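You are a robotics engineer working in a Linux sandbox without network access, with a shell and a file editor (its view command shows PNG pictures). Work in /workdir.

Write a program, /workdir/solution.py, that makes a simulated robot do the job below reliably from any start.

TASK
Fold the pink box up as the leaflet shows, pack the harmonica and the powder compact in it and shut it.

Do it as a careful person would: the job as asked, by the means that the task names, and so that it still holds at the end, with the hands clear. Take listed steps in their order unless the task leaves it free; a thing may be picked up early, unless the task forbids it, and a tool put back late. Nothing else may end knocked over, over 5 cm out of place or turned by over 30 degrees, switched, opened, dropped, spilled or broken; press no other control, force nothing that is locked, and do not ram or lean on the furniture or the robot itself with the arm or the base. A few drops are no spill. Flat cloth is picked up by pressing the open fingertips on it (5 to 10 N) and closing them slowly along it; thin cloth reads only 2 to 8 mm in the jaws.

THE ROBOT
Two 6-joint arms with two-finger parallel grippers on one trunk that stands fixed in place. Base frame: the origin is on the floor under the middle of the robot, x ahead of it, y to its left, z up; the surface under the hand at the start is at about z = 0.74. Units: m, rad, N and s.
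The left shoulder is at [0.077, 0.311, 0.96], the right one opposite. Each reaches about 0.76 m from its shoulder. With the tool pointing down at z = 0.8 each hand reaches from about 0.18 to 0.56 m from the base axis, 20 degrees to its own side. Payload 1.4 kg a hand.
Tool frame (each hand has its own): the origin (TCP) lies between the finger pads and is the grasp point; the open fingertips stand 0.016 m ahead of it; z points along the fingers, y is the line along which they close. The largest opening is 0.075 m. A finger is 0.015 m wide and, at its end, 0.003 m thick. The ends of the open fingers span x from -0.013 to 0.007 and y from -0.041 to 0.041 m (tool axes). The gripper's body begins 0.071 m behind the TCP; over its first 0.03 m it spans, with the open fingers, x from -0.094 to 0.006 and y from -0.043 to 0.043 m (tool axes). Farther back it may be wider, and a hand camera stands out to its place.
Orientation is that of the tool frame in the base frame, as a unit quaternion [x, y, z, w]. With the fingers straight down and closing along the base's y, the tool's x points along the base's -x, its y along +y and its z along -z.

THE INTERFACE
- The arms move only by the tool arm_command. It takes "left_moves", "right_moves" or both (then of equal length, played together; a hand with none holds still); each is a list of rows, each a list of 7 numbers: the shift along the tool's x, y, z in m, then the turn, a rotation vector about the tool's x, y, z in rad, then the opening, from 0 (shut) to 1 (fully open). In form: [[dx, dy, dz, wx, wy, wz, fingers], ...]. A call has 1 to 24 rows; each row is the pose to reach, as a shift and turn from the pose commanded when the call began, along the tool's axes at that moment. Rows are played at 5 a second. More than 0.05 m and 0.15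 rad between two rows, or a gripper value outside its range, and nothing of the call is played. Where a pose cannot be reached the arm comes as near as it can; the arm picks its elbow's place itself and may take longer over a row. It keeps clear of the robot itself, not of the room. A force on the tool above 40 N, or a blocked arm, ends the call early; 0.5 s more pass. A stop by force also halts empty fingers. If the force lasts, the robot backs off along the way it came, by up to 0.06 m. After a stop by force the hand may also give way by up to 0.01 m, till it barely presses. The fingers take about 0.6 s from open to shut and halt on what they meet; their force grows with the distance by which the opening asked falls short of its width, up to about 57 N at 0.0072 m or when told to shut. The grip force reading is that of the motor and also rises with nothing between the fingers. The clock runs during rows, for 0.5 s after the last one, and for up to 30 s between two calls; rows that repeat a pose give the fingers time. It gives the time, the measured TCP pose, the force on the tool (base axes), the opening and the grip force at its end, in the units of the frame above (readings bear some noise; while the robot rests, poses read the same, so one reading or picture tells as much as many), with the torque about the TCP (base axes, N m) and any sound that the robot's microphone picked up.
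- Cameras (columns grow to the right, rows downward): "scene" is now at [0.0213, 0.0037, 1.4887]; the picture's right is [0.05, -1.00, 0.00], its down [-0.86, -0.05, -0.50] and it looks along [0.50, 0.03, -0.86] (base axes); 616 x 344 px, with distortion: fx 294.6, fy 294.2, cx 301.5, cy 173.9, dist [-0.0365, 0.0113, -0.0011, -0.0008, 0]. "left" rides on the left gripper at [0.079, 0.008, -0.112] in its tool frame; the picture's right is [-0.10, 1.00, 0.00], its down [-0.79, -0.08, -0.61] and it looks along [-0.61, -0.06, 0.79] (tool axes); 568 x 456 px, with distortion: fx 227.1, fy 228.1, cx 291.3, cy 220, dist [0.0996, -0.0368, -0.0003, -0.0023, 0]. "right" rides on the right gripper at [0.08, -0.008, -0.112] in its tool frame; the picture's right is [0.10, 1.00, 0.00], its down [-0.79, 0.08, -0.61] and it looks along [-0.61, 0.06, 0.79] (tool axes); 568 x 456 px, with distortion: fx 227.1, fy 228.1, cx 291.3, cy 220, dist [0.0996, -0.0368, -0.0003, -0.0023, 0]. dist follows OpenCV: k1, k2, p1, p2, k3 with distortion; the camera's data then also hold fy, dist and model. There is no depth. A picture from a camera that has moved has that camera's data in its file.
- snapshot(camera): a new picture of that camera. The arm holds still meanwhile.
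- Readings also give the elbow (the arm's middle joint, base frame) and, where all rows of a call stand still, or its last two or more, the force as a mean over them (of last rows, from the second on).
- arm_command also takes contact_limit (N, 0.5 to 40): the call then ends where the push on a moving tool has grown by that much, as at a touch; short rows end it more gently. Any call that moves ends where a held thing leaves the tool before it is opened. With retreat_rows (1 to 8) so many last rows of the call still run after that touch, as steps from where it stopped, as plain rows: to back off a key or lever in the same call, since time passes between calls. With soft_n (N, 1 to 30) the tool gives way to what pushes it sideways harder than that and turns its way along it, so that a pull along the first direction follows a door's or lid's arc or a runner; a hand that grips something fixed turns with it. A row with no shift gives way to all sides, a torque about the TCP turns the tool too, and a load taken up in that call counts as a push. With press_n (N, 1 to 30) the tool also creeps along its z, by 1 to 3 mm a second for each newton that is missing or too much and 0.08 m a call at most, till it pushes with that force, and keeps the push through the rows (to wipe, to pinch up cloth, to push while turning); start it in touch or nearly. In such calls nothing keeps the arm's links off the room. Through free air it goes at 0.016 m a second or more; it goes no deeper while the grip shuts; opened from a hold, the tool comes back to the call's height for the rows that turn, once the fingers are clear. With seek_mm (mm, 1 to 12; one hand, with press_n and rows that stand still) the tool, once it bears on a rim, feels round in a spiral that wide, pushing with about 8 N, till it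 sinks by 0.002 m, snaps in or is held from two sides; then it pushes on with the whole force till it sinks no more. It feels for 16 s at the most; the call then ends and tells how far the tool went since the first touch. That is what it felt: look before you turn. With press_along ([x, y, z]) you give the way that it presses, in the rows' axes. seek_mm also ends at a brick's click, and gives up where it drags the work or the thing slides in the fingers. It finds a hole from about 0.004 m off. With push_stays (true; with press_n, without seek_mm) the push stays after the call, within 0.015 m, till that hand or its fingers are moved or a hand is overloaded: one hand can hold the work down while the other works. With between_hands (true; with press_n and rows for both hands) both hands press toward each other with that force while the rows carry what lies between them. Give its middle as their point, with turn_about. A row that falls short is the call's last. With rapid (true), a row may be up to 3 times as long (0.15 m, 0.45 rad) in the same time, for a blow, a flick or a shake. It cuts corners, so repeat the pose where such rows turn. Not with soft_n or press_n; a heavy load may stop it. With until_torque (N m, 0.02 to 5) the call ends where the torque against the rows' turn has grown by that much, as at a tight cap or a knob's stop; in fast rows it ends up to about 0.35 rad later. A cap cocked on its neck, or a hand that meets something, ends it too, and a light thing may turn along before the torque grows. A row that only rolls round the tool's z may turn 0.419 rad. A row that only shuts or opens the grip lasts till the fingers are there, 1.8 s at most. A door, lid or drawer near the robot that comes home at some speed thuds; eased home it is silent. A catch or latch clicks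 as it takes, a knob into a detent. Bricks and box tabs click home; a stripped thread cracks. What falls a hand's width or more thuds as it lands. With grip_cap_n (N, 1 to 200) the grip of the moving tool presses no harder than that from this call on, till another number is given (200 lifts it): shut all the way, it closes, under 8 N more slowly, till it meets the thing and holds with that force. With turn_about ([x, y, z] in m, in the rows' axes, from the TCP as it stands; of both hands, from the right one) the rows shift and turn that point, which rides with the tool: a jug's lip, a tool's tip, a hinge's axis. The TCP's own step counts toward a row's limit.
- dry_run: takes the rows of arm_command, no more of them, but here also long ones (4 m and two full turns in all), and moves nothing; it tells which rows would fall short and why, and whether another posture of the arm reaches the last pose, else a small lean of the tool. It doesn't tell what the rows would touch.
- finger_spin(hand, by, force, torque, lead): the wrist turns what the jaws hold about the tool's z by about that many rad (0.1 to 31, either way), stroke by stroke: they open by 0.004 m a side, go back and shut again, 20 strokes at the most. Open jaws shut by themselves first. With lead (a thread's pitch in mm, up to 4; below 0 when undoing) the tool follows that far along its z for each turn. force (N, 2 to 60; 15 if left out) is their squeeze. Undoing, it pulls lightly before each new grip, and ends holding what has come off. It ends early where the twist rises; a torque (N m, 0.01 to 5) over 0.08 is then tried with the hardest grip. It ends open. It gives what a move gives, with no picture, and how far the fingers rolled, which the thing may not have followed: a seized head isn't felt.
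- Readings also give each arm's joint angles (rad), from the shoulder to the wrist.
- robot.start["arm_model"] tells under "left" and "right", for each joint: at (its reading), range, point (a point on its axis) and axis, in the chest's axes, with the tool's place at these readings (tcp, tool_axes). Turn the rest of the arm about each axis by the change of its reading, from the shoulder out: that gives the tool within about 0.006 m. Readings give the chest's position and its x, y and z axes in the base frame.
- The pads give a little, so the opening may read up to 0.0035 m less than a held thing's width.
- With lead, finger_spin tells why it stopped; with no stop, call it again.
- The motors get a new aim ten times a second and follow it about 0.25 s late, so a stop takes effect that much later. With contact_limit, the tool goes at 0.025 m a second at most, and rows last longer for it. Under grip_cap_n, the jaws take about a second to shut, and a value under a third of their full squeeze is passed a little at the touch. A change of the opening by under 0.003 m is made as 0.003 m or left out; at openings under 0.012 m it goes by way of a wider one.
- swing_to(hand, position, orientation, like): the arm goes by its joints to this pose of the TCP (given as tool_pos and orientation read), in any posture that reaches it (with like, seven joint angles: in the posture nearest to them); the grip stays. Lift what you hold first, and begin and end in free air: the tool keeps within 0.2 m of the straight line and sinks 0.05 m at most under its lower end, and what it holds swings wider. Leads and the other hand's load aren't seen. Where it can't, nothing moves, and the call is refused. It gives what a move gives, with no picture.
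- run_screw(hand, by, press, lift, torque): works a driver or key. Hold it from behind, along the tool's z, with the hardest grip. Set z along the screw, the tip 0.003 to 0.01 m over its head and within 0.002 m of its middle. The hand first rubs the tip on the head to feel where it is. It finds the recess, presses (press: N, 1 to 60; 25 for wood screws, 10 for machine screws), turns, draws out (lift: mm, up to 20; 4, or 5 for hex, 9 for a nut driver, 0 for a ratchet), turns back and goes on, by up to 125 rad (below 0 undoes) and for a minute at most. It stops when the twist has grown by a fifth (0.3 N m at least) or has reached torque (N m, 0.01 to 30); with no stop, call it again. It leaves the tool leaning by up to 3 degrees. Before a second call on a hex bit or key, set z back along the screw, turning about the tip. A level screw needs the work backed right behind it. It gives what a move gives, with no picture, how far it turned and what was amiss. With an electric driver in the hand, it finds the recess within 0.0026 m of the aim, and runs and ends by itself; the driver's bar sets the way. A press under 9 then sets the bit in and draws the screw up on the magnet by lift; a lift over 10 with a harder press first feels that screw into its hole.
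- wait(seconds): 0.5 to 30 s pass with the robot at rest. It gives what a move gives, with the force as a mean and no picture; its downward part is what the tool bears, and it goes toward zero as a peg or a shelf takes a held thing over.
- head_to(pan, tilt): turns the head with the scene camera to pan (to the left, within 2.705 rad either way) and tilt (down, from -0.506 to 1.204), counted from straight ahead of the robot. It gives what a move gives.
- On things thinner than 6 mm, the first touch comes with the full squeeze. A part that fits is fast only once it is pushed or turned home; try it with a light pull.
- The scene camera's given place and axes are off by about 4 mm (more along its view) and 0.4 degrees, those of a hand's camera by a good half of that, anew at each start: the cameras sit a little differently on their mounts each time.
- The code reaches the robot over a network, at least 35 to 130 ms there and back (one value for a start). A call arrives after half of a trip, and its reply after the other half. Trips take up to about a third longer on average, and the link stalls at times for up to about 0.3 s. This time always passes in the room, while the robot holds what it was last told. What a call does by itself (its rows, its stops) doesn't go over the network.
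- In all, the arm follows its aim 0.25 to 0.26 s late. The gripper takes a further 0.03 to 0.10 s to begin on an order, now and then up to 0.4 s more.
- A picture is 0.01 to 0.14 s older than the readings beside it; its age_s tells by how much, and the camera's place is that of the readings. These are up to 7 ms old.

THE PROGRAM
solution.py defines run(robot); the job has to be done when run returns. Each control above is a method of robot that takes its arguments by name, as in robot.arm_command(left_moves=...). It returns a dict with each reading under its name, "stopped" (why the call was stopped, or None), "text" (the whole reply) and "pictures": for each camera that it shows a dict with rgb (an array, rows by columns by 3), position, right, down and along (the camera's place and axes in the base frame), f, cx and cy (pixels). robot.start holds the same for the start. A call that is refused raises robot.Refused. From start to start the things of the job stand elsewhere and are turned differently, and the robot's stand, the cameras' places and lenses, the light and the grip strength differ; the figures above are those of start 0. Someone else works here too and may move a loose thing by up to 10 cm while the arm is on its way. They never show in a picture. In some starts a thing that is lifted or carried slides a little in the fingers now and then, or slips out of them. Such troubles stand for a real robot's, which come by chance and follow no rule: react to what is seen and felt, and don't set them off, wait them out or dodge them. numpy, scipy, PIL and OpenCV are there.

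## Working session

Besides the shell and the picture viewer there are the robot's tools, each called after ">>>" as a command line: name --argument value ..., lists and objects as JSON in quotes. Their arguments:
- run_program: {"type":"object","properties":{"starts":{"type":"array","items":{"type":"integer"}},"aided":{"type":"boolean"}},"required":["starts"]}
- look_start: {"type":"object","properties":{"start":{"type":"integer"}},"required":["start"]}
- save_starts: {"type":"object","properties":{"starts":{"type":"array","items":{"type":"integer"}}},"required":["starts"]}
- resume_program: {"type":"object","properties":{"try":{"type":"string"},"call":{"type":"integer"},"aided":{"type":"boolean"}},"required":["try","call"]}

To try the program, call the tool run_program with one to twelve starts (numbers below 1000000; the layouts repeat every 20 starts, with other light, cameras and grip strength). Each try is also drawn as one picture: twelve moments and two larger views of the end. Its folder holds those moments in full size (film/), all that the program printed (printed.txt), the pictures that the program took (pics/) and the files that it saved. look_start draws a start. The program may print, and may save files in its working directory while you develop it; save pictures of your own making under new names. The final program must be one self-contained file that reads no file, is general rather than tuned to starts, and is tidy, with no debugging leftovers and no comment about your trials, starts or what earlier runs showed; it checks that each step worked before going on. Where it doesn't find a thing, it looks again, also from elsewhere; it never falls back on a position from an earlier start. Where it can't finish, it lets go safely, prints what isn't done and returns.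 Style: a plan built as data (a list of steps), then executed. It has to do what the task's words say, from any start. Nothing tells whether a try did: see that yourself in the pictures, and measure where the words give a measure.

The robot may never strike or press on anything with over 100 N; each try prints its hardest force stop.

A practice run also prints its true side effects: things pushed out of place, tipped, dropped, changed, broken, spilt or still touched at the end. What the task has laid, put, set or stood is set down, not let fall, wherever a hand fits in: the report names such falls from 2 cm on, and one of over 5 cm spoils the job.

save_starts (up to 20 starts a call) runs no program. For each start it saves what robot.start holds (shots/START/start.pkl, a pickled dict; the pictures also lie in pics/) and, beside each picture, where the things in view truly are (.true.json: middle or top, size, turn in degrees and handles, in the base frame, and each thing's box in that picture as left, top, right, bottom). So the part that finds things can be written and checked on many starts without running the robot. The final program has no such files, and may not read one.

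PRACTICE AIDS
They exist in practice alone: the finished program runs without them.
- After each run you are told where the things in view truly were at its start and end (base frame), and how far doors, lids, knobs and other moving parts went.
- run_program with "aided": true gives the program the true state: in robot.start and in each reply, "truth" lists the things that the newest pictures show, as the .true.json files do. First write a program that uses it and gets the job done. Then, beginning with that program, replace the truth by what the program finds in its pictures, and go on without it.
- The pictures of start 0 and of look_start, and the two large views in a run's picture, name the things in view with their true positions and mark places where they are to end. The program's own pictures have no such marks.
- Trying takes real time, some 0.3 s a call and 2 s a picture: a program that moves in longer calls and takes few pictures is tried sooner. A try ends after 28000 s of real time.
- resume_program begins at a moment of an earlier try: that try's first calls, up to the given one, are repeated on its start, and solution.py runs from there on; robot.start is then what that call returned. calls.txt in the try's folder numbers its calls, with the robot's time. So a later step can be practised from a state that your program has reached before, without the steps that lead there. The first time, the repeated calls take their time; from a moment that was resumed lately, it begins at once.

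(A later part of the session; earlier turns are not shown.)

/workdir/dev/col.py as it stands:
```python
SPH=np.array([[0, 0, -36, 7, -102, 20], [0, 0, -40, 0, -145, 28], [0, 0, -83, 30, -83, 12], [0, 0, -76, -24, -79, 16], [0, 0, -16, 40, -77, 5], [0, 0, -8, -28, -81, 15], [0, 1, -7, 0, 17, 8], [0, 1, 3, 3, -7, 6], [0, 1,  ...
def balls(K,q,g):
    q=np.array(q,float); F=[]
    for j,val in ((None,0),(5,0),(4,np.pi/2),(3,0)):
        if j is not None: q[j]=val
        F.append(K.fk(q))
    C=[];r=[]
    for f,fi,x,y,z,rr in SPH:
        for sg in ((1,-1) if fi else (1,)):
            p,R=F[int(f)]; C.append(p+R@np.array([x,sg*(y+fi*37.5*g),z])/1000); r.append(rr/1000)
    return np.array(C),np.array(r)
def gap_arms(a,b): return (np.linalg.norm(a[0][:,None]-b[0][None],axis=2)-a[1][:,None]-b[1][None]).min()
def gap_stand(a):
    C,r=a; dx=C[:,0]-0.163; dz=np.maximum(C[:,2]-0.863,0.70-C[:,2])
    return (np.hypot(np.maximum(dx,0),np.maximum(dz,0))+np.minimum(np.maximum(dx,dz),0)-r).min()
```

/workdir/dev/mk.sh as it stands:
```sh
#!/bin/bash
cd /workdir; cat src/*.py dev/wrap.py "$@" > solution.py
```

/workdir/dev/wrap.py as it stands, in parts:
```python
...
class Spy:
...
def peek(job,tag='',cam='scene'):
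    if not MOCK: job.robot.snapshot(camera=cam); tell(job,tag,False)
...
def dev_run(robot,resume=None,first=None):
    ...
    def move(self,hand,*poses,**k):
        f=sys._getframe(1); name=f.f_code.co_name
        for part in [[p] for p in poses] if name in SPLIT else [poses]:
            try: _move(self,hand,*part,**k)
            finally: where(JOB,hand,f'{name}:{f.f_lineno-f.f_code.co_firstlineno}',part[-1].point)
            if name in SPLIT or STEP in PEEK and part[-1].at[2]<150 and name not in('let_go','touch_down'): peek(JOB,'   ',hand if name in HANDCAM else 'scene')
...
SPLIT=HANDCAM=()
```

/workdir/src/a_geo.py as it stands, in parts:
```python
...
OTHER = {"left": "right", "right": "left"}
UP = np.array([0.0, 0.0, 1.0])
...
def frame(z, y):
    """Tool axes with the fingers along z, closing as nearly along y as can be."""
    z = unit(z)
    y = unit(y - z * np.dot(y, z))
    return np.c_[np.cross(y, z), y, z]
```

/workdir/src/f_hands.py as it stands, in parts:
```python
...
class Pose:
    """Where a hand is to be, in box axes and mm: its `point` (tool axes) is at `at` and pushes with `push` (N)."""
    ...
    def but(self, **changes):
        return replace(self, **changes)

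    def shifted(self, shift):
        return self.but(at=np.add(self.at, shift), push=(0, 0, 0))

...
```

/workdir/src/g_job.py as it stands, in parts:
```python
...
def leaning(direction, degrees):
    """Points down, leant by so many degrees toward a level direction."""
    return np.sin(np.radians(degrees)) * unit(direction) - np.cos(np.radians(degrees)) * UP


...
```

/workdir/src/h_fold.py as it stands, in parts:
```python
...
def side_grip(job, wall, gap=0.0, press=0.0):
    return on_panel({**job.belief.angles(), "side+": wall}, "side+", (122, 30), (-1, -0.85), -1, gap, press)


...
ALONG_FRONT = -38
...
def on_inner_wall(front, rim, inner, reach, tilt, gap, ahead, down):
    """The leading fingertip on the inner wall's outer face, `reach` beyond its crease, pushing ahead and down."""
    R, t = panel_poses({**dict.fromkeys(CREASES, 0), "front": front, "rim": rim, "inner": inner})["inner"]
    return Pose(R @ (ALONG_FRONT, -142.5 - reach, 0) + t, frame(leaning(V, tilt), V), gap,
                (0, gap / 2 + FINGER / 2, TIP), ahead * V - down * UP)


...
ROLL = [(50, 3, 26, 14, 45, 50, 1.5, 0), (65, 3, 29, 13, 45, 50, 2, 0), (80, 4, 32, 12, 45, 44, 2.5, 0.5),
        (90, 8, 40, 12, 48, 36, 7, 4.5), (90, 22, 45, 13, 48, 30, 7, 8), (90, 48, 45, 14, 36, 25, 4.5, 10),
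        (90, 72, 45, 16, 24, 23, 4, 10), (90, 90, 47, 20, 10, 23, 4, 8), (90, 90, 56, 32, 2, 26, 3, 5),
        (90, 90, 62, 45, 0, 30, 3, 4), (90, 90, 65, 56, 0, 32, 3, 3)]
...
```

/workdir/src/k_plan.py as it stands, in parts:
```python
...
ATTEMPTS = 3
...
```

```bash
cd /workdir; cat src/c_view.py; cat dev/pk.sh dev/lg.sh dev/ang.py dev/show.py; ls runs | tail -30
```

```text
# ---------------------------------------------------------------- pictures

def level_grid(centre, half, cell, height=0.0):
    """Points of a level rectangle, so high above the table; rows run along x, columns along y."""
    x, y = np.meshgrid(*[np.arange(c - h, c + h, cell) for c, h in zip(centre, half)], indexing="ij")
    return np.dstack([x, y, np.full(x.shape, TABLE + height)])


MAP_CELL = 0.004
MAP_POINTS = level_grid((0.4, 0), (0.4, 0.6), MAP_CELL)


def dark_tip(bright, near, half=14, zoom=8):
    """The pixel of the top of a dark wedge that rises from below to about the pixel `near`, or None."""
    size = 2 * half + 1
    patch = cv2.resize(cv2.getRectSubPix(bright, (size, size), tuple(map(float, near))), None,
                       fx=zoom, fy=zoom, interpolation=cv2.INTER_CUBIC)
    dark, light = np.percentile(patch, 3), np.median(patch[:half * zoom])
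    _, labels, stats, _ = cv2.connectedComponentsWithStats((patch < (dark + light) / 2).astype(np.uint8))
    if light < 1.4 * dark or len(stats) < 2:
        return None
    rows, columns = np.nonzero(labels == 1 + stats[1:, cv2.CC_STAT_AREA].argmax())
    top = columns[rows < rows.min() + 1.5 * zoom]
    if rows.min() == 0 or np.ptp(top) > 8 * zoom:
        return None
    return near + (np.array([top.mean() + 0.5, rows.min()]) / zoom - size / 2)


class View:
    """A picture without its lens distortion, and the colour maps that the fits use."""

    def __init__(self, picture):
        self.K = np.array([[picture["f"], 0, picture["cx"]], [0, picture["fy"], picture["cy"]], [0, 0, 1]])
        rgb = np.ascontiguousarray(picture["rgb"])
        self.height, self.width = rgb.shape[:2]
        maps = cv2.initUndistortRectifyMap(self.K, np.array(picture["dist"], float), None, self.K,
                                           (self.width, self.height), cv2.CV_32FC1)
        self.rgb = cv2.remap(rgb.astype(np.float32), *maps, cv2.INTER_CUBIC)
        self.inside = cv2.erode(cv2.remap(np.ones(rgb.shape[:2], np.uint8), *maps, cv2.INTER_NEAREST),
                                np.ones((5, 5)), borderValue=0)
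        r, g, b = gaussian_filter(self.rgb, (0.7, 0.7, 0)).transpose(2, 0, 1)
        self.pink = r + b - 2 * g
        self.yellow = (g - b) / (g + 25)
        self.teal = (g - r) / (g + r + 25)
        self.bright = (r + g + b) / 3
        self.redness = self.pink / (3 * self.bright + 30)
        self.place = (np.array([picture["right"], picture["down"], picture["along"]]).T,
                      np.array(picture["position"]))

    def pixels(self, points):
        """Pixels of points given in camera axes."""
        return points[..., :2] / np.maximum(points[..., 2:], 1e-6) * self.K.diagonal()[:2] + self.K[:2, 2]

    def sample(self, image, pixels):
        return map_coordinates(image, [pixels[..., 1], pixels[..., 0]], order=1, mode="constant")

    def from_above(self, image, place, points=MAP_POINTS):
        """An image as a map of these points; place is the camera's."""
        pixels = self.pixels((points - place[1]) @ place[0]).astype(np.float32)
        return cv2.remap(image.astype(np.float32), pixels, None, cv2.INTER_LINEAR)

    @cached_property
    def card_or_wood(self):
        """1 where the picture shows pink card, -1 where it shows the table, else 0."""
        card = (self.redness > 0.035 + 0.25 * self.yellow.clip(0)) & (self.yellow < 0.16) & (self.teal < -0.02)
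        wood = (self.redness < 0.04) & (self.yellow > 0.16) & (self.yellow < 0.42) & (self.teal < -0.035)
        return (card.astype(np.float32) - wood) * self.inside

    def beyond_wood(self, image):
        """A colour map, counted from the value that it has on the table."""
        wood = self.card_or_wood < 0
        return image - np.median(image[wood] if wood.any() else image)

    def steel(self):
        """How much each pixel looks like bare metal, from 0 to 1."""
        pale = np.clip(-self.beyond_wood(self.yellow) / 0.06 - 0.3, 0, 1)
        return pale * (self.redness < 0.035) * np.where(self.bright > 55, 1, 0.6) * (self.teal < 0.03) * self.inside

    def enamel(self):
        """How much each pixel looks like green enamel, from 0 to 1."""
        return np.clip(self.beyond_wood(self.teal) / 0.05 - 0.8, 0, 1) * (self.bright > 30) * self.inside

    def paint(self, canvas, corners, value, scale):
        """Fills the outline of a convex body whose corners are given in camera axes (mm)."""
        ahead, behind = corners[corners[:, 2] >= 15], corners[corners[:, 2] < 15]
        if not len(ahead):
            return
        cuts = [a + (b - a) * (15 - a[2]) / (b[2] - a[2]) for a in ahead for b in behind]
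        pixels = (self.pixels(np.vstack([ahead, *cuts])) + 0.5) * scale - 0.5
        cv2.fillConvexPoly(canvas, cv2.convexHull(np.round(pixels * 4).astype(np.int32)), value, cv2.LINE_8, 2)

    def draw_box(self, poses, angles, scale=3):
        """Share of each pixel that shows card; poses take each panel into camera axes."""
        canvas = np.zeros((self.height * scale, self.width * scale), np.uint8)
        flat = {"base": True}
        for name in CREASES:
            flat[name] = flat[PANELS[name][0]] and abs(angles[name]) < 4
        shown = [all(flat[name] for name in needs) for _, needs in GAPS]
        for lying in (True, False):
            for name, (R, t) in poses.items():
                for piece in PANELS[name][3] if flat[name] == lying else ():
                    corners = np.array([(u, v, w) for u, v in piece for w in (0, CARD)])
                    self.paint(canvas, corners @ R.T + t, 255, scale)
            R, t = poses["base"]
            for (gap, _), show in zip(GAPS, shown) if lying else ():
                if show:
                    self.paint(canvas, np.array([(u, v, CARD) for u, v in gap]) @ R.T + t, 0, scale)
        cover = cv2.resize(canvas, (self.width, self.height), interpolation=cv2.INTER_AREA) / np.float32(255)
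        return cover, np.array(shown + [True])

    def match_edges(self, poses, angles, reach):
        """Seeks the box's outline within `reach` pixels of where the poses put it.

        Returns the numbers of the edge samples found, their pixels and normals, and how many are in plain view."""
        cover, shown = self.draw_box(poses, angles)
        cover = gaussian_filter(cover, 0.9)
        R, t = (np.array([pose[i] for pose in poses.values()])[EDGE_PANEL] for i in (0, 1))
        points = np.einsum("nij,nj->ni", R, EDGE_POINT) + t
        at = self.pixels(points)
        along = self.pixels(points + np.einsum("nij,nj->ni", R, EDGE_TANGENT)) - at
        stretch = np.linalg.norm(along, axis=1) + 1e-9
        normal = along[:, ::-1] * (1, -1) / stretch[:, None]
        step = self.sample(cover, at - normal) - self.sample(cover, at + normal)
        normal *= np.where(step < 0, -1, 1)[:, None]
        keep = (points[:, 2] > 30) & shown[EDGE_GAP] & (self.sample(self.inside, at) > 0)
        keep &= np.where(EDGE_GAP >= 0, abs(step) > 0.08, abs(step) > 0.6) & (stretch > 0.15)
        index = np.flatnonzero(keep)
        at, normal, gap = at[index], normal[index], EDGE_GAP[index] >= 0

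        def profile(image, half):
            return self.sample(image, at[:, None] + normal[:, None] * np.arange(-half, half + 0.1, 0.5)[:, None])

        unhidden = (abs(profile(self.card_or_wood, 4)[:, [0, -1]]) > 0.5).all(1)
        pattern = profile(cover, 4)
        card = pattern[:, None] > 0.9
        pattern = pattern - pattern.mean(1, keepdims=True)
        size = (pattern ** 2).sum(1, keepdims=True) + 1e-6
        pink, yellow, bright, inside = (np.lib.stride_tricks.sliding_window_view(profile(image, reach + 4), 17, 1)
                                        for image in (self.pink, self.yellow, self.bright, self.inside))
        gain = np.einsum("nsk,nk->ns", pink, pattern) / size
        likeness = gain * np.sqrt(size / (17 * pink.var(2) + 1e-3))
        on_wood = (yellow[..., -3] - yellow[..., 2] > 0.09) & (bright[..., -3] > 0.4 * bright[..., 2])
        in_card = ((pink > 20) | ~card).all(2)
        good = (likeness > 0.75) & (gain > 25) & (inside.min(2) > 0) & np.where(gap[:, None], in_card, on_wood)
        best = np.where(good, gain, 0).argmax(1)
        rows = np.arange(len(best))
        found = good[rows, best] & (best > 0) & (best < gain.shape[1] - 1)
        best = best.clip(1, gain.shape[1] - 2)
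        a, b, c = (gain[rows, best + k] for k in (-1, 0, 1))
        found &= (b >= a) & (b >= c)
        shift = (best + 0.5 * (a - c) / np.minimum(a - 2 * b + c, -1e-6)) / 2 - reach
        return index[found], (at + normal * shift[:, None])[found], normal[found], unhidden.sum()

    def fit(self, model, mean, cov, reaches):
        """Iterated Kalman update of a state; model(state) gives the panel poses in camera axes and the angles.

        Returns the new mean and covariance, the edge samples that agree with it, and how many are in plain view."""
        state, prior, sigma = mean.copy(), np.linalg.inv(cov), np.sqrt(cov.diagonal())
        info, agree, sought = prior, np.zeros(0, int), 0
        for reach in reaches:
            index, pixels, normal, sought = self.match_edges(*model(state), reach)
            if len(index) < 8:
                break

            def misses(x):
                poses = model(x)[0].values()
                R, t = (np.array([pose[i] for pose in poses])[EDGE_PANEL[index]] for i in (0, 1))
                return ((self.pixels(np.einsum("nij,nj->ni", R, EDGE_POINT[index]) + t) - pixels) * normal).sum(1)

            miss = misses(state)
            slope = np.array([misses(state + 1e-3 * e) - miss for e in np.diag(sigma)]).T / (1e-3 * sigma)
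            change = np.zeros(len(state))
            for spread in reach * np.array([0.6, 0.4, 0.25, 0.2, 0.2]):
                weight = 1 / (1 + ((miss + slope @ change) / spread) ** 2) ** 2 / (1 + spread) ** 2
                info = prior + slope.T @ (slope * weight[:, None])
                change = -np.linalg.solve(info, slope.T @ (weight * miss) + prior @ (state - mean))
            state = state + change
            agree = index[abs(miss + slope @ change) < 1.0]
        return state, np.linalg.inv(info), agree, sought

#!/bin/bash
# one line per move with the peek that follows
/workdir/dev/lg.sh "$@" | sed -E 's/ o \[[^]]*\]//; s/box\([-0-9,]*\)//; s/ +/ /g' | awk '/^#[0-9]+ [a-z+-]+=/{sub(/^#[0-9]+/,""); printf " ->%s",$0; next} {printf "\n%s",$0} END{print ""}' | cut -c1-150
#!/bin/bash
# lg.sh RUN [from-regex [to-regex]]
r=$(ls -d /workdir/runs/${1#-}* | tail -1)
grep -v "touch_down\|let_go\|#[0-9]*     box([-0-9,]*)$" $r/log.txt | cut -c1-170 | sed -n "/${2:-.}/,/${3:-NEVER}/p"
"""ang.py runprefix step [nth] [names]: true angles at the nth look of a step"""
import sys,glob,pickle,re
sys.path.insert(0,'/workdir/dev')
TRUE={'s+':'right side','s-':'left side','fe+':'right front ear','fe-':'left front ear','be+':'right back ear','be-':'left back ear','front':'front wall','rim':'wall top','inner':'inner wall','back':'back wall','lid':'lid','flap':'lid flap','w+':'right lid wing','w-':'left lid wing'}
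step=sys.argv[2]; nth=int(sys.argv[3]) if len(sys.argv)>3 else 0; names=sys.argv[4:] or 's+ s- fe+ fe- front rim inner'.split()
for d in sorted(glob.glob(f'/workdir/runs/{sys.argv[1]}*')):
    m=re.search(rf'== {step} .*@(\d+)',open(d+'/log.txt').read())
    if not m: continue
    L=[l for l in pickle.load(open(d+'/looks.pkl','rb')) if l['n']>int(m[1])]
    if len(L)<=nth: continue
    T={t['name']:t for t in L[nth]['truth']}
    print(d.split('/')[-1],L[nth]['n'],' '.join(f"{k}={T['pink box '+TRUE[k]]['now']}" for k in names if 'pink box '+TRUE[k] in T))
"""show.py RUN call[:crop] ... (call numbers of snapshots); RUN:call picks from another run"""
import sys,glob,os
from PIL import Image
def pics(r):
    run=sorted(glob.glob('/workdir/runs/'+(r if r!='-' else '')+'*'))[-1]
    calls=[int(l.split()[0]) for l in open(run+'/calls.txt') if 'snapshot' in l]
    fs=[f for f in sorted(glob.glob(run+'/pics/*.png'),key=lambda f:int(os.path.basename(f).split('_')[0])) if int(os.path.basename(f).split('_')[0])>0]
    return dict(zip(calls[::-1],fs[::-1]))
if __name__=='__main__':
  if len(sys.argv)<3: print([f'{k}{os.path.basename(f).split("_")[1][0]}' for k,f in sorted(pics(sys.argv[1]).items())]); sys.exit()
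  ims=[]
  for a in sys.argv[2:]:
    r,a=a.split('/') if '/' in a else (sys.argv[1],a)
    a,*crop=a.split(':'); f=pics(r)[int(a)]
    im=Image.open(f).convert('RGB')
    if crop: im=im.crop(tuple(map(int,crop[0].split(','))))
    elif 'scene' in f: im=im.crop((170,70,430,265))
    else: im=im.crop((40,0,528,366))
    ims.append(im.resize((480,int(480*im.height/im.width)),Image.LANCZOS))
  n=len(ims); c=min(n,3) if n!=4 else 2; h=max(i.height for i in ims)
  W=Image.new('RGB',(480*c,h*((n+c-1)//c)))
  for i,im in enumerate(ims): W.paste(im,(480*(i%c),h*(i//c)))
  W.save('/workdir/v/a.png')
075_start0
076_start0
077_start0
078_start8
079_start16
079_start3
079_start8
080_start16
081_start0
081_start12
081_start14
081_start16
081_start2
081_start3
081_start6
081_start7
082_start12
083_start20
083_start21
083_start22
083_start24
083_start25
083_start26
083_start29
083_start30
083_start32
083_start36
084_start20
085_start24
086_start24
```

```bash
cd /workdir; sed -n '/^def roll_in/,/^# ------.*the lid/p' runs/081_start12/solution.py | head -70; for r in runs/081_* runs/079_* runs/080_*; do echo $r; grep -A60 "^== 13" $r/log.txt | sed '/^== 15/q' | grep -E "click|rim=|STOP|PRINT|== 14" | cut -c1-170 | head -12; done
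```

```text
def roll_in(job, hand):
    """Pushes the front wall upright, rolls the inner wall in over the ears and squeezes it home."""
    start = on_inner_wall(38, 2, 18, 19, 45, 50, 0, 0)
    job.hands.move(hand, start.shifted((0, -55, 45)), start.shifted((0, -35, 0)), start.shifted((0, -8, 0)), mm=14)
    for row in ROLL:
        pose = on_inner_wall(*row)
        job.hands.move(hand, pose, mm=8)
        if row is ROLL[7]:
            job.hands.move(OTHER[hand], side_grip(job, 88.7, 0, 16))
    home = Pose((ALONG_FRONT, -73, 9), pose.axes, 0)
    job.hands.move(hand, pose.but(push=(0, 0, 0)), home.but(gap=8), home, mm=4, rest=3)
    if not 6 < job.hands.gap(hand) < 12:
        raise Trouble("the inner wall does not go home")
    for name, angle in (("front", 90), ("rim", 85), ("inner", 95)):
        job.expect(name, angle, 0.5)


def seat_tabs(job, hand):
    """Presses on the front wall's rim, till the inner wall's two tabs have clicked into the floor."""
    for along in (-10, 40, -40):
        rim = Pose((along, -71.5, 63), frame(leaning(V, 10), U), 0)
        job.hands.travel(hand, rim.shifted(70 * UP))
        job.check(hand)
        touch_down(job, hand, rim.but(push=-8 * UP))
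        job.hands.move(hand, rim.but(push=-22 * UP), rest=1)
        job.hands.move(hand, rim, rim.shifted(70 * UP))
        if job.hands.clicks >= 2:
            return
    raise Trouble("the tabs do not click home")


# ---------------------------------------------------------------- the lid
runs/081_start0
  #215 STOP stopped in row 2 (right hand): the held thing left the tool; the commanded pose is now the measured one
  #223 STOP stopped in row 1 (right hand): the held thing left the tool; the commanded pose is now the measured one
== 14 press the tabs home @225 t=384.3
#235 r(54, 67) box(368,27,17) err[-3.1  0.7 -0.1] rim=70/85 inner=108/95 front=90/90 fe-=90/86 fe+=90/86 s-=89/90
#241 r(54, 63) box(368,27,17) err[-1.7 -1.6 -0.3] rim=70/85 inner=108/95
#247 r(55, 66) box(368,27,17) err[-3.   0.6 -0. ] rim=70/85 inner=108/95
PRINT Trouble while trying to press the tabs home: the tabs do not click home
#255 r(53, 63) box(368,27,17) err[-3.1  0.9 -0.1] rim=70/85 inner=108/95
#261 r(53, 54) box(368,27,17) err[-1.3 -1.3 -0.2] rim=70/85 inner=107/95
#267 r(55, 58) box(368,27,17) err[-2.8  0.7  0.1] rim=70/85 inner=107/95
PRINT Trouble while trying to press the tabs home: the tabs do not click home
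PRINT GAVE UP 14
runs/081_start12
== 14 press the tabs home @222 t=385.6
#230 r(56, 63) box(362,-5,23) err[-3.5  1.6  0.2] rim=70/85 inner=109/95 front=90/90 fe-=90/86 fe+=90/86 s-=89/90
#236 r(53, 55) box(362,-5,23) err[-1.6 -0.2 -0.2] rim=70/85 inner=108/95
#242 r(78, 78) box(362,-5,23) err[4.  3.6 0.2] rim=70/85 inner=108/95
PRINT Trouble while trying to press the tabs home: the tabs do not click home
#250 r(77, 75) box(362,-5,23) err[2.9 3.9 0. ] rim=70/85 inner=108/95
#256 r(73, 75) box(362,-5,23) err[ 2.5  2.  -0.1] rim=70/85 inner=108/95
#262 r(77, 76) box(362,-5,23) err[2.6 3.1 0. ] rim=70/85 inner=108/95
PRINT Trouble while trying to press the tabs home: the tabs do not click home
PRINT GAVE UP 14
runs/081_start14
== 14 press the tabs home @222 t=396.8
#230 r(53, 55) box(370,34,19) err[-13.6   1.    0.3] rim=70/85 inner=109/95 front=90/90 fe-=90/87 fe+=90/86 s-=89/91
#236 r(47, 48) box(370,34,19) err[-10.5  -0.7  -0.1] rim=70/85 inner=108/95
#242 r(57, 58) box(370,34,19) err[-12.2   0.4   0.2] rim=70/85 inner=108/95
PRINT Trouble while trying to press the tabs home: the tabs do not click home
#250 r(55, 49) box(370,34,19) err[-12.    0.9   0.1] rim=70/85 inner=108/95
#256 r(50, 50) box(370,35,19) err[-6.4 -0.5 -0.1] rim=70/85 inner=108/95
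#262 r(58, 60) box(370,34,19) err[-11.4   0.3   0.2] rim=70/85 inner=107/95
PRINT Trouble while trying to press the tabs home: the tabs do not click home
PRINT GAVE UP 14
runs/081_start16
runs/081_start2
== 14 press the tabs home @219 t=376.9
#227 r(56, 58) box(371,55,14) err[-6.4 -4.  -0.6] rim=80/85 inner=100/95 front=90/90 fe-=90/86 fe+=90/87 s-=89/90
  #229 ! heard: click, click
runs/081_start3
  #216 STOP stopped in row 2 (right hand): the held thing left the tool; the commanded pose is now the measured one
  #219 STOP stopped in row 2 (right hand): the held thing left the tool; the commanded pose is now the measured one
== 14 press the tabs home @227 t=398.2
#237 r(51, 46) box(364,-22,25) err[-0.5  0.8 -0.2] rim=80/85 inner=100/95 front=90/90 fe-=90/86 fe+=90/86 s-=89/90
  #239 ! heard: click, click
runs/081_start6
  #268 STOP stopped in row 2 (right hand): the held thing left the tool; the commanded pose is now the measured one
  #271 STOP stopped in row 2 (right hand): the held thing left the tool; the commanded pose is now the measured one
== 14 press the tabs home @279 t=465.3
#289 r(50, 52) box(365,-8,24) err[-1.5  3.1 -0.4] rim=70/85 inner=109/95 front=90/90 fe-=90/86 fe+=90/86 s-=89/90
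#295 r(49, 53) box(365,-7,24) err[-2.2  1.7 -0.5] rim=70/85 inner=108/95
#301 r(50, 55) box(365,-7,24) err[-1.5  1.7 -0.4] rim=70/85 inner=108/95
PRINT Trouble while trying to press the tabs home: the tabs do not click home
#309 r(49, 51) box(365,-7,24) err[-2.1  2.4 -0.4] rim=70/85 inner=108/95
#315 r(50, 53) box(365,-7,24) err[-1.4  1.3 -0.6] rim=70/85 inner=108/95
#321 r(50, 70) box(365,-7,24) err[-1.2  2.4 -0.5] rim=70/85 inner=108/95
PRINT Trouble while trying to press the tabs home: the tabs do not click home
PRINT GAVE UP 14
runs/081_start7
  #216 STOP stopped in row 2 (right hand): the held thing left the tool; the commanded pose is now the measured one
  #217 STOP stopped in row 2 (right hand): the held thing left the tool; the commanded pose is now the measured one
  #219 STOP stopped in row 1 (right hand): the held thing left the tool; the commanded pose is now the measured one
  #220 STOP stopped in row 1 (right hand): the held thing left the tool; the commanded pose is now the measured one
  #223 STOP stopped in row 1 (right hand): the held thing left the tool; the commanded pose is now the measured one
== 14 press the tabs home @232 t=403.0
#242 r(51, 64) box(354,85,8) err[ 1.1 -4.6 -0.3] rim=76/85 inner=103/95 front=90/90 fe-=90/86 fe+=90/87 s-=89/89 s+=88/89
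  #244 ! heard: click, click
runs/079_start16
runs/079_start3
  #313 STOP stopped in row 2 (right hand): the held thing left the tool; the commanded pose is now the measured one
== 14 press the tabs home @321 t=518.9
#329 r(49, 79) box(368,-22,27) err[-3.  -0.  -0.3] rim=78/85 inner=101/95 front=90/90 fe-=90/87 fe+=90/86 s-=89/91
  #331 ! heard: click, click
runs/079_start8
== 14 press the tabs home @284 t=463.1
#292 r(68, 75) box(358,11,23) err[ 2.4  3.3 -0.5] rim=76/85 inner=103/95 front=90/90 fe-=90/86 fe+=90/86 s-=89/90
  #294 ! heard: click, click
runs/080_start16
```

```bash
cd /workdir; dev/pk.sh 086 | head -50; dev/pk.sh 084 | head -50
```

```text
== 13 roll the inner wall in @254 t=439.2
#255 roll_in:3 r at [ -37 -195 95] off [1 0 1] F [-2 1 1] gap 50.0 g0 -> inner=26 front=27
#257 roll_in:3 r at [ -36 -174 54] off [2 1 5] F [0 0 5] gap 50.0 g0
#259 roll_in:3 r at [ -38 -147 48] off [ 0 1 -2] F [ 6 -2 -4] gap 50.0 g0
#261 roll_in:6 r at [ -38 -122 67] off [0 0 2] F [ 4 -2 -1] gap 50.0 g0 -> inner=31 rim=3 front=45 fe+=87
#263 roll_in:6 r at [ -37 -103 76] off [1 1 1] F [ 3 -3 -1] gap 50.0 g0 -> inner=33 front=59
#265 roll_in:6 r at [-38 -82 80] off [0 2 2] F [ 6 -3 -3] gap 43.9 g0 -> rim=5 inner=36 fe-=88 front=75 fe+=89
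#267 roll_in:6 r at [-38 -60 78] off [0 7 1] F [-2 -3 5] gap 36.0 g0 -> rim=7 fe-=90 inner=40 front=90
#269 roll_in:6 r at [-38 -58 73] off [0 4 0] F [ 2 -6 8] gap 30.2 g2 -> rim=13 inner=53
#271 roll_in:6 r at [-38 -56 69] off [0 1 3] F [-2 -4 8] gap 24.8 g1 -> rim=30 inner=59
#273 roll_in:6 r at [-38 -50 60] off [0 5 3] F [-3 -4 10] gap 22.3 g2 -> rim=57 fe-=93 fe+=91
#275 roll_in:6 r at [-38 -47 50] off [0 8 3] F [-3 -3 9] gap 22.3 g3 -> rim=78 s-=88
#277 roll_in:8 l at [82 32 37] off [ 0 2 -5] F [-2 1 16] gap 2.2 g57
#279 roll_in:6 r at [-37 -43 38] off [1 7 3] F [-6 -6 5] gap 25.9 g2 -> fe-=90 rim=90 inner=56
#281 roll_in:6 r at [-37 -40 25] off [1 7 4] F [-3 -3 6] gap 29.2 g1 -> inner=61
#283 roll_in:6 r at [-36 -37 16] off [2 8 6] F [-1 -2 5] gap 32.4 g2 -> rim=92
#285 roll_in:10 r at [-36 -40 15] off [2 5 5] F [-2 -2 2] gap 32.0 g0 -> inner=62
#287 roll_in:10 r at [-35 -69 17] off [3 4 5] F [4 3 1] gap 8.6 g23 -> inner=109 rim=71
#289 roll_in:10 r at [-35 -69 16] off [3 4 4] F [4 3 2] gap 8.6 g22
#291 bear_down:2 r at [-35 -70 17] off [3 3 0] F [ 2 3 -2] gap 8.6 g22
#293 bear_down:3 r at [-35 -69 15] off [3 4 2] F [ 0 2 10] gap 8.6 g21
#295 bear_down:4 r at [-35 -69 15] off [3 4 6] F [ 0 2 15] gap 8.6 g22
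#297 bear_down:5 r at [-37 -70 9] off [1 3 1] F [-2 0 2] gap 13.0 g1
#299 bear_down:6 r at [-37 -70 9] off [1 3 0] F [-2 1 1] gap 29.9 g1 -> inner=102 rim=68
== end @300 t=472.6
PRINT reached the end 300
#301 final 

== 13 roll the inner wall in @205 t=364.1
#206 roll_in:3 r at [ -40 -148 55] off [-2 -1 -3] F [ 7 -3 -4] gap 50.1 g0
#207 roll_in:6 r at [ -39 -125 70] off [-1 1 0] F [ 4 -2 -2] gap 50.0 g0
#208 roll_in:6 r at [ -39 -103 79] off [-1 2 -1] F [ 5 -4 -2] gap 50.0 g0
#209 roll_in:6 r at [-38 -81 82] off [ 0 2 -2] F [ 3 -3 -1] gap 43.8 g0
#210 roll_in:6 r at [-39 -70 76] off [-1 -4 -4] F [ 1 -7 5] gap 35.7 g0
#211 roll_in:6 r at [-39 -66 71] off [-1 -4 -4] F [ 0 -6 8] gap 29.8 g1
#212 roll_in:6 r at [-40 -60 61] off [-2 -4 -5] F [-1 -3 8] gap 24.4 g4
 #213 STOP stopped in row 2 (right hand): the held thing left the tool; the commanded pose is now the measured one
 #214 swing_to right [ 1. -1. -0.]
#216 roll_in:6 r at [-41 -59 51] off [-3 -4 -6] F [ 0 -3 6] gap 22.5 g6
#217 roll_in:6 r at [-40 -56 46] off [-2 -2 -1] F [-4 -7 9] gap 22.3 g3
#218 roll_in:8 l at [82 28 38] off [ 0 -2 -4] F [-3 -4 12] gap 2.0 g57
#219 roll_in:6 r at [-41 -52 38] off [-3 -2 3] F [-5 -5 7] gap 25.6 g2
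#220 roll_in:6 r at [-39 -48 26] off [-1 -1 4] F [-3 -4 7] gap 28.1 g3
#221 roll_in:6 r at [-38 -45 18] off [ 0 -1 8] F [ 0 -4 8] gap 31.6 g2
#222 roll_in:10 r at [-39 -75 18] off [-1 -2 6] F [3 0 2] gap 8.4 g57
#223 pinched fe-=90 inner=110 front=90 rim=70 s-=89 fe+=90
#224 bear_down:3 r at [-38 -75 20] off [ 0 -2 1] F [ 0 0 -2] gap 9.0 g15
#226 bear_down:4 r at [-38 -75 20] off [ 0 -2 1] F [ 0 0 -2] gap 9.2 g7
#228 bear_down:5 r at [-38 -74 19] off [ 0 -1 5] F [1 0 4] gap 9.2 g7
#230 bear_down:6 r at [-38 -74 19] off [ 0 -1 5] F [0 0 5] gap 9.2 g7
#232 bear_down:7 r at [-39 -75 18] off [-1 -2 9] F [2 1 7] gap 9.2 g7 -> inner=107 rim=73
#234 bear_down:8 r at [-39 -75 18] off [-1 -2 10] F [0 0 0] gap 13.2 g0 -> inner=104 rim=75
#236 bear_down:9 r at [-39 -75 18] off [-1 -2 10] F [-2 -1 0] gap 30.2 g0
#238 bear_down:10 r at [-38 -77 85] off [ 0 -4 0] F [ 0 1 -2] gap 44.2 g0
== end @239 t=399.9
PRINT reached the end 239
#246 final 
```

```bash
cd /workdir; cat > dev/x1.py <<'E'
LAST=13; ATTEMPTS=1; HANDCAM=SPLIT=('seat',)
def astride_front(height, gap=0.0, press=0.0):
    return Pose((ALONG_FRONT, -73, height), frame(leaning(-V, 3), V), gap, push=-press*UP)
def roll_in(job, hand):
    start = on_inner_wall(34, 2, 22, 14, 45, 50, 0, 0)
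    job.hands.move(hand, start.shifted((0, -55, 45)), start.shifted((0, -35, 0)), start.shifted((0, -8, 0)), mm=14)
    for row in ROLL:
        pose = on_inner_wall(*row)
        job.hands.move(hand, pose, mm=8)
        if row in ROLL[3:8]: peek(job,'   ',hand)
        if row is ROLL[7]:
            job.hands.move(OTHER[hand], side_grip(job, 88.7, 0, 16))
    job.hands.move(hand, pose.but(push=(0, 0, 0)), astride_front(14,18), mm=4)
    seat(job,hand)
def seat(job,hand):
    H=job.hands
    H.move(hand,astride_front(14),rest=6,grip_cap_n=10)
    H.move(hand,astride_front(10,0,8),mm=3,rest=1)
    H.move(hand,astride_front(8,0,13),mm=3,rest=1)
    H.move(hand,astride_front(6,0,17),mm=3,rest=1)
    H.move(hand,astride_front(6,0,21),mm=3,rest=1)
    H.move(hand,astride_front(8,0,0),rest=1)
    H.move(hand,astride_front(8,30),rest=2,grip_cap_n=200)
def withdraw(job): pass
def run(robot): dev_run(robot,('083_start24',254) if robot.start['clock']>400 else ('083_start20',205))
E
dev/mk.sh dev/x1.py
```

```text
(no output)
```

>>> resume_program --try "083_start24" --call 254 --aided true

```text
start 24: the program ran to its end; ended at 464 s after 18 calls; force stops 0; side effects: parcel box right side is still touched; picture: runs/087_start24/film.png
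truly, at the start (base frame, m): pink box middle [0.399, 0.114, 0.741], turned 19.0 degrees; harmonica middle [0.577, 0.249, 0.749], turned 132.0 degrees; pink box inside top [0.398, 0.116, 0.743], turned 19.0 degrees; powder compact middle [0.606, -0.133, 0.748], turned -73.0 degrees; cedar block middle [0.295, -0.385, 0.779], turned -73.0 degrees; brush middle [0.37, -0.385, 0.784], turned -88.0 degrees; folded grey shorts middle [0.336, -0.382, 0.763], turned -89.0 degrees; folded black shorts middle [0.323, -0.392, 0.747], turned -91.0 degrees; pink box back wall middle [0.364, 0.214, 0.741], turned to -0.0 degrees (shut 90.0, open 0.0); pink box left back ear middle [0.26, 0.174, 0.741], turned to 0.0 degrees (shut 90.0, open 0.0); pink box lid middle [0.331, 0.31, 0.741], turned to 0.0 degrees (shut 90.0, open 0.0); pink box left lid wing middle [0.236, 0.28, 0.741], turned to 0.0 degrees (shut 90.0, open 0.0); pink box right back ear middle [0.47, 0.247, 0.741], turned to 0.0 degrees (shut 90.0, open 0.0); pink box left side middle [0.294, 0.077, 0.741], turned to -0.0 degrees (shut 90.0, open 0.0); pink box right lid wing middle [0.423, 0.346, 0.741], turned to 0.0 degrees (shut 90.0, open 0.0); pink box lid flap middle [0.299, 0.401, 0.741], turned to 0.0 degrees (shut 90.0, open 0.0)
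truly, at the end (base frame, m): pink box middle [0.352, 0.053, 0.741], turned 14.0 degrees; pink box inside top [0.351, 0.055, 0.743], turned 14.0 degrees; powder compact middle [0.606, -0.133, 0.748], turned -73.0 degrees; pink box right side middle [0.431, 0.073, 0.771], turned to 89.0 degrees (shut 90.0, open 0.0); pink box inner wall middle [0.372, -0.028, 0.802], turned to 63.0 degrees (shut 90.0, open 0.0); pink box right back ear middle [0.385, 0.137, 0.771], turned to 90.6 degrees (shut 90.0, open 0.0); pink box left front ear middle [0.318, -0.033, 0.773], turned to 86.1 degrees (shut 90.0, open 0.0); pink box wall top middle [0.379, -0.056, 0.791], turned to 50.4 degrees (shut 90.0, open 0.0); pink box front wall middle [0.375, -0.039, 0.765], turned to 51.7 degrees (shut 90.0, open 0.0); pink box left side middle [0.271, 0.033, 0.771], turned to 86.9 degrees (shut 90.0, open 0.0); pink box right front ear middle [0.421, -0.007, 0.771], turned to 86.6 degrees (shut 90.0, open 0.0); pink box back wall middle [0.326, 0.156, 0.742], turned to 0.2 degrees (shut 90.0, open 0.0); pink box left back ear middle [0.282, 0.111, 0.773], turned to 90.1 degrees (shut 90.0, open 0.0); pink box right lid wing middle [0.397, 0.282, 0.742], turned to 0.9 degrees (shut 90.0, open 0.0); pink box lid middle [0.302, 0.254, 0.742], turned to -0.2 degrees (shut 90.0, open 0.0); pink box left lid wing middle [0.204, 0.234, 0.742], turned to 0.2 degrees (shut 90.0, open 0.0)
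truly, parts that move: pink box back wall turns from 90 (shut) to 0 (open) degrees: -0 at the start, -0 to 0.2 on the way, 0.2 at the end; pink box left back ear turns from 90 (shut) to 0 (open) degrees: 0 at the start, 0 to 90.2 on the way, 90.1 at the end; pink box lid turns from 90 (shut) to 0 (open) degrees: 0 at the start, -0.3 to 0 on the way, -0.2 at the end; pink box left lid wing turns from 90 (shut) to 0 (open) degrees: 0 at the start, 0 to 0.2 on the way, 0.2 at the end; pink box right back ear turns from 90 (shut) to 0 (open) degrees: 0 at the start, 0 to 90.6 on the way, 90.6 at the end; pink box left side turns from 90 (shut) to 0 (open) degrees: -0 at the start, -0 to 89.4 on the way, 86.9 at the end; pink box right lid wing turns from 90 (shut) to 0 (open) degrees: 0 at the start, 0 to 0.9 on the way, 0.9 at the end; pink box lid flap turns from 90 (shut) to 0 (open) degrees: 0 at the start, 0 to 0 on the way, 0 at the end
#271 reached the end 271
```

>>> resume_program --try "083_start20" --call 205 --aided true

```text
start 20: the program ran to its end; ended at 385 s after 15 calls; force stops 0; side effects: parcel box front is still touched; parcel box inner is still touched; parcel box right side is still touched; picture: runs/088_start20/film.png
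truly, at the start (base frame, m): pink box middle [0.389, -0.023, 0.741], turned 36.0 degrees; harmonica middle [0.61, 0.224, 0.749], turned -73.0 degrees; pink box inside top [0.388, -0.022, 0.743], turned 36.0 degrees; powder compact middle [0.628, -0.155, 0.748], turned -79.0 degrees; pink box left front ear middle [0.36, -0.171, 0.741], turned to -0.0 degrees (shut 90.0, open 0.0); pink box left side middle [0.299, -0.089, 0.741], turned to 0.0 degrees (shut 90.0, open 0.0); cedar ring middle [0.385, 0.505, 0.79], turned -81.0 degrees; folded orange t-shirt middle [0.386, 0.51, 0.771], turned -89.0 degrees; folded red t-shirt middle [0.385, 0.502, 0.75], turned -91.0 degrees; pink box left back ear middle [0.239, -0.006, 0.741], turned to 0.0 degrees (shut 90.0, open 0.0); pink box front wall middle [0.452, -0.109, 0.741], turned to -0.0 degrees (shut 90.0, open 0.0); pink box wall top middle [0.471, -0.135, 0.741], turned to -0.0 degrees (shut 90.0, open 0.0); pink box inner wall middle [0.49, -0.162, 0.741], turned to -0.0 degrees (shut 90.0, open 0.0); pink box back wall middle [0.327, 0.063, 0.741], turned to -0.0 degrees (shut 90.0, open 0.0); cedar block middle [0.345, -0.435, 0.779], turned -73.0 degrees; folded grey shorts middle [0.386, -0.432, 0.763], turned -89.0 degrees
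truly, at the end (base frame, m): pink box middle [0.363, 0.023, 0.741], turned 18.0 degrees; pink box inside top [0.363, 0.025, 0.743], turned 18.0 degrees; powder compact middle [0.628, -0.155, 0.748], turned -79.0 degrees; pink box left front ear middle [0.336, -0.061, 0.771], turned to 92.1 degrees (shut 90.0, open 0.0); pink box wall top middle [0.386, -0.045, 0.801], turned to 84.9 degrees (shut 90.0, open 0.0); pink box right side middle [0.441, 0.049, 0.771], turned to 89.9 degrees (shut 90.0, open 0.0); pink box inner wall middle [0.382, -0.035, 0.773], turned to 78.7 degrees (shut 90.0, open 0.0); pink box front wall middle [0.387, -0.049, 0.771], turned to 90.5 degrees (shut 90.0, open 0.0); pink box right back ear middle [0.39, 0.109, 0.771], turned to 91.0 degrees (shut 90.0, open 0.0); pink box left side middle [0.286, -0.002, 0.771], turned to 89.6 degrees (shut 90.0, open 0.0); pink box right front ear middle [0.435, -0.028, 0.771], turned to 92.1 degrees (shut 90.0, open 0.0); pink box back wall middle [0.33, 0.124, 0.741], turned to 0.1 degrees (shut 90.0, open 0.0); pink box left back ear middle [0.291, 0.076, 0.771], turned to 91.1 degrees (shut 90.0, open 0.0); pink box right lid wing middle [0.391, 0.255, 0.742], turned to 0.3 degrees (shut 90.0, open 0.0); pink box lid middle [0.298, 0.22, 0.742], turned to -0.1 degrees (shut 90.0, open 0.0); pink box left lid wing middle [0.202, 0.192, 0.742], turned to 0.1 degrees (shut 90.0, open 0.0)
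truly, parts that move: pink box left front ear turns from 90 (shut) to 0 (open) degrees: -0 at the start, -0 to 102.2 on the way, 92.1 at the end; pink box left side turns from 90 (shut) to 0 (open) degrees: 0 at the start, 0 to 89.6 on the way, 89.6 at the end; pink box left back ear turns from 90 (shut) to 0 (open) degrees: 0 at the start, 0 to 91.1 on the way, 91.1 at the end; pink box front wall turns from 90 (shut) to 0 (open) degrees: -0 at the start, -0 to 91 on the way, 90.5 at the end; pink box wall top turns from 90 (shut) to 0 (open) degrees: -0 at the start, -0.2 to 85 on the way, 84.9 at the end; pink box inner wall turns from 90 (shut) to 0 (open) degrees: -0 at the start, -0 to 78.7 on the way, 78.7 at the end; pink box back wall turns from 90 (shut) to 0 (open) degrees: -0 at the start, -0 to 0.1 on the way, 0.1 at the end; pink box right side turns from 90 (shut) to 0 (open) degrees: 90.2 at the start, 89.9 to 90.5 on the way, 89.9 at the end
#219 Trouble while trying to roll the inner wall in: the inner wall does not lie against the front wall
#219 GAVE UP 13
```

```bash
cd /workdir; dev/pk.sh 087; dev/pk.sh 088
```

```text
== 13 roll the inner wall in @254 t=439.2
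#255 roll_in:3 r at [ -40 -147 49] off [-2 0 -1] F [ 3 -2 -2] gap 50.0 g0
#256 roll_in:6 r at [ -39 -122 67] off [-1 1 1] F [-1 -1 0] gap 50.0 g0
#257 roll_in:6 r at [ -39 -102 75] off [-1 2 1] F [ 3 -2 -1] gap 50.0 g0
#258 roll_in:6 r at [-38 -82 80] off [0 2 2] F [ 3 -3 0] gap 43.9 g0
#259 roll_in:6 r at [-38 -61 77] off [0 6 1] F [ 0 -3 4] gap 36.0 g0
#260 roll_in:6 r at [-38 -59 74] off [0 4 0] F [ 0 -4 10] gap 30.2 g2
#261 roll_in:6 r at [-38 -56 69] off [0 1 3] F [ 0 -4 10] gap 24.8 g1
#262 roll_in:6 r at [-38 -50 57] off [0 5 0] F [-1 -2 9] gap 22.3 g2
#263 roll_in:6 r at [-38 -48 49] off [0 7 2] F [-3 -4 8] gap 22.3 g3
#264 roll_in:8 l at [82 32 37] off [ 0 2 -5] F [-2 0 17] gap 2.2 g57
#265 roll_in:6 r at [-38 -44 37] off [0 7 3] F [-6 -5 6] gap 25.6 g3
#266 roll_in:6 r at [-37 -39 26] off [1 8 4] F [-1 -3 5] gap 29.2 g2
#267 roll_in:6 r at [-36 -37 17] off [2 7 7] F [ 0 -2 6] gap 32.4 g2
#268 roll_in:10 r at [-36 -68 17] off [2 5 5] F [2 0 3] gap 8.3 g57
#269 bear_down:6 r at [-36 -68 15] off [ 2 5 11] F [ 0 -1 23] gap 8.3 g57
#270 bear_down:7 r at [-35 -78 6] off [ 3 -5 2] F [-2 -2 2] gap 36.4 g0
#271 bear_down:8 r at [-36 -74 84] off [ 2 -1 -1] F [ 2 2 -2] gap 44.6 g0
== end @271 t=464.0
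PRINT reached the end 271
#272 final inner=63 rim=50 front=52 fe+=87

== 13 roll the inner wall in @205 t=364.1
#206 roll_in:3 r at [ -39 -148 47] off [-1 0 -2] F [ 7 -3 -4] gap 50.1 g0
#207 roll_in:6 r at [ -39 -122 65] off [-1 1 -1] F [ 5 -2 -3] gap 50.0 g0
#208 roll_in:6 r at [ -39 -103 73] off [-1 1 -1] F [ 1 -3 0] gap 50.0 g0
#209 roll_in:6 r at [-38 -82 76] off [ 0 1 -2] F [ 4 -3 -2] gap 43.8 g0
#210 roll_in:6 r at [-39 -73 73] off [-1 -5 -3] F [ 1 -9 6] gap 35.6 g0
#211 roll_in:6 r at [-39 -70 72] off [-1 -8 -1] F [ 2 -11 8] gap 29.5 g0
#212 roll_in:6 r at [-39 -69 68] off [ -1 -11 2] F [ 0 -9 11] gap 26.5 g0
#213 roll_in:6 r at [-38 -63 65] off [ 0 -8 8] F [ 2 -8 13] gap 23.4 g0
#214 roll_in:6 r at [-39 -62 63] off [-1 -7 16] F [-4 -9 16] gap 23.1 g0
#215 roll_in:8 l at [82 29 37] off [ 0 -1 -5] F [-3 -3 10] gap 2.0 g57
#216 roll_in:6 r at [-39 -60 63] off [ -1 -10 28] F [-3 -8 19] gap 25.6 g0
#217 roll_in:6 r at [-38 -60 61] off [ 0 -13 40] F [-2 -9 23] gap 30.2 g0
#218 roll_in:6 r at [-39 -60 60] off [ -1 -15 50] F [ 0 -8 27] gap 32.3 g0
#219 roll_in:10 r at [-37 -71 39] off [ 1 2 27] F [-6 -5 13] gap 15.1 g57
PRINT Trouble while trying to roll the inner wall in: the inner wall does not lie against the front wall
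PRINT GAVE UP 13
#220 final fe-=92 rim=85 inner=79 front=90 s-=90 fe+=92
```

```bash
cd /workdir; for r in 083_start24 083_start20; do dev/lg.sh $r "== 12" "== 13" | cut -c1-150; done; grep -h "box(" runs/086*/log.txt | cut -c1-90 | head -20; grep -h "box(" runs/084*/log.txt runs/088*/log.txt | cut -c1-90
```

```text
== 12 fold the front wall up @234 t=398.5
#242 hold_side:4 l at [82 31 80] off [-1  1 -2] o [0 0 0] F [1 0 2] gap 69.8 g0
#243 l(53, 133) box(354,52,15) err[ 1.3 -7.8 -1.5]
#244 hold_side:6 l at [83 31 41] off [-1  1 -1] o [0 0 0] F [-1  2  2] gap 69.8 g0
#245 hold_side:7 l at [82 31 40] off [-2  1 -2] o [0 0 0] F [-1  0  2] gap 2.2 g57
#246 hold_side:10 l at [79 34 38] off [-3  4 -4] o [1 1 0] F [ 3 -2 14] gap 2.2 g57
#248 raise_front:13 r at [ -37 -210   52] off [1 0 0] o [0 0 0] F [ 1 -1  1] gap 40.0 g0
#249 r(102, 189) box(352,53,14) err[ 0.4 -6.6 -0. ] s+=90/88 inner=29/23
#252 raise_front:16 r at [ -39 -169   46] off [-1  2 -1] o [1 0 0] F [ 2 -1 -3] gap 2.2 g57
#253 raise_front:17 r at [-39 -93 108] off [ -1 -10  -2] o [-2  0  0] F [-4 -4 -2] gap 2.2 g57
#254 raise_front:19 r at [ -39 -167  112] off [-1  0 -1] o [0 0 0] F [ 0  1 -2] gap 36.4 g0
== 13 roll the inner wall in @254 t=439.2
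== 12 fold the front wall up @185 t=323.2
#193 hold_side:4 l at [83 31 81] off [-1  1  0] o [0 0 0] F [-3  2  2] gap 70.4 g0
#194 l(119, 142) box(364,22,19) err[ 4.3 -6.9 -0.9]
#195 hold_side:6 l at [83 31 41] off [-1  1 -1] o [0 0 0] F [-2  2  2] gap 70.4 g0
#196 hold_side:7 l at [83 31 40] off [-1  1 -2] o [0 0 0] F [1 1 1] gap 2.0 g57
#197 hold_side:10 l at [80 34 38] off [-1  4 -4] o [1 0 1] F [ 2  0 14] gap 2.0 g57
#199 raise_front:13 r at [ -39 -210   51] off [-1  0 -1] o [0 0 0] F [-1  0  1] gap 40.0 g0
#200 r(139, 164) box(364,21,19) err[ 2.4  1.9 -0.5] s+=90/88
#203 raise_front:16 r at [ -39 -170   42] off [-1  1 -5] o [0 0 0] F [ 0 -1 -3] gap 2.1 g57
#204 raise_front:17 r at [-38 -91 104] off [ 0 -8 -6] o [-1  0  0] F [-3 -4 -2] gap 2.1 g57
#205 raise_front:19 r at [ -38 -166  112] off [ 0  0 -1] o [0 0 0] F [-4  1 -2] gap 36.1 g0
== 13 roll the inner wall in @205 t=364.1
#256     box(351,53,14) inner=26 front=27
#258     box(351,53,14)
#260     box(351,53,14)
#262     box(351,53,14) inner=31 rim=3 front=45 fe+=87
#264     box(351,53,14) inner=33 front=59
#266     box(351,53,14) rim=5 inner=36 fe-=88 front=75 fe+=89
#268     box(351,53,14) rim=7 fe-=90 inner=40 front=90
#270     box(351,53,14) rim=13 inner=53
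#272     box(351,53,14) rim=30 inner=59
#274     box(351,53,14) rim=57 fe-=93 fe+=91
#276     box(351,53,14) rim=78 s-=88
#278     box(351,53,14)
#280     box(351,53,14) fe-=90 rim=90 inner=56
#282     box(351,53,14) inner=61
#284     box(351,53,14) rim=92
#286     box(351,53,14) inner=62
#288     box(351,53,14) inner=109 rim=71
#290     box(351,53,14)
#292     box(351,53,14)
#294     box(351,53,14)
#223 pinched box(363,23,19) fe-=90 inner=110 front=90 rim=70 s-=89 fe+=90
#225     box(363,23,19)
#227     box(363,23,19)
#229     box(363,23,19)
#231     box(363,23,19)
#233     box(363,23,19) inner=107 rim=73
#235     box(363,23,19) inner=104 rim=75
#237     box(363,23,19)
#239     box(363,23,19)
#246 final box(363,24,19)
#220 final box(363,23,18) fe-=92 rim=85 inner=79 front=90 s-=90 fe+=92
```

```bash
cd /workdir; python3 dev/show.py 086 260 266 268 270 272 274; echo
```

```text
(no output)
```

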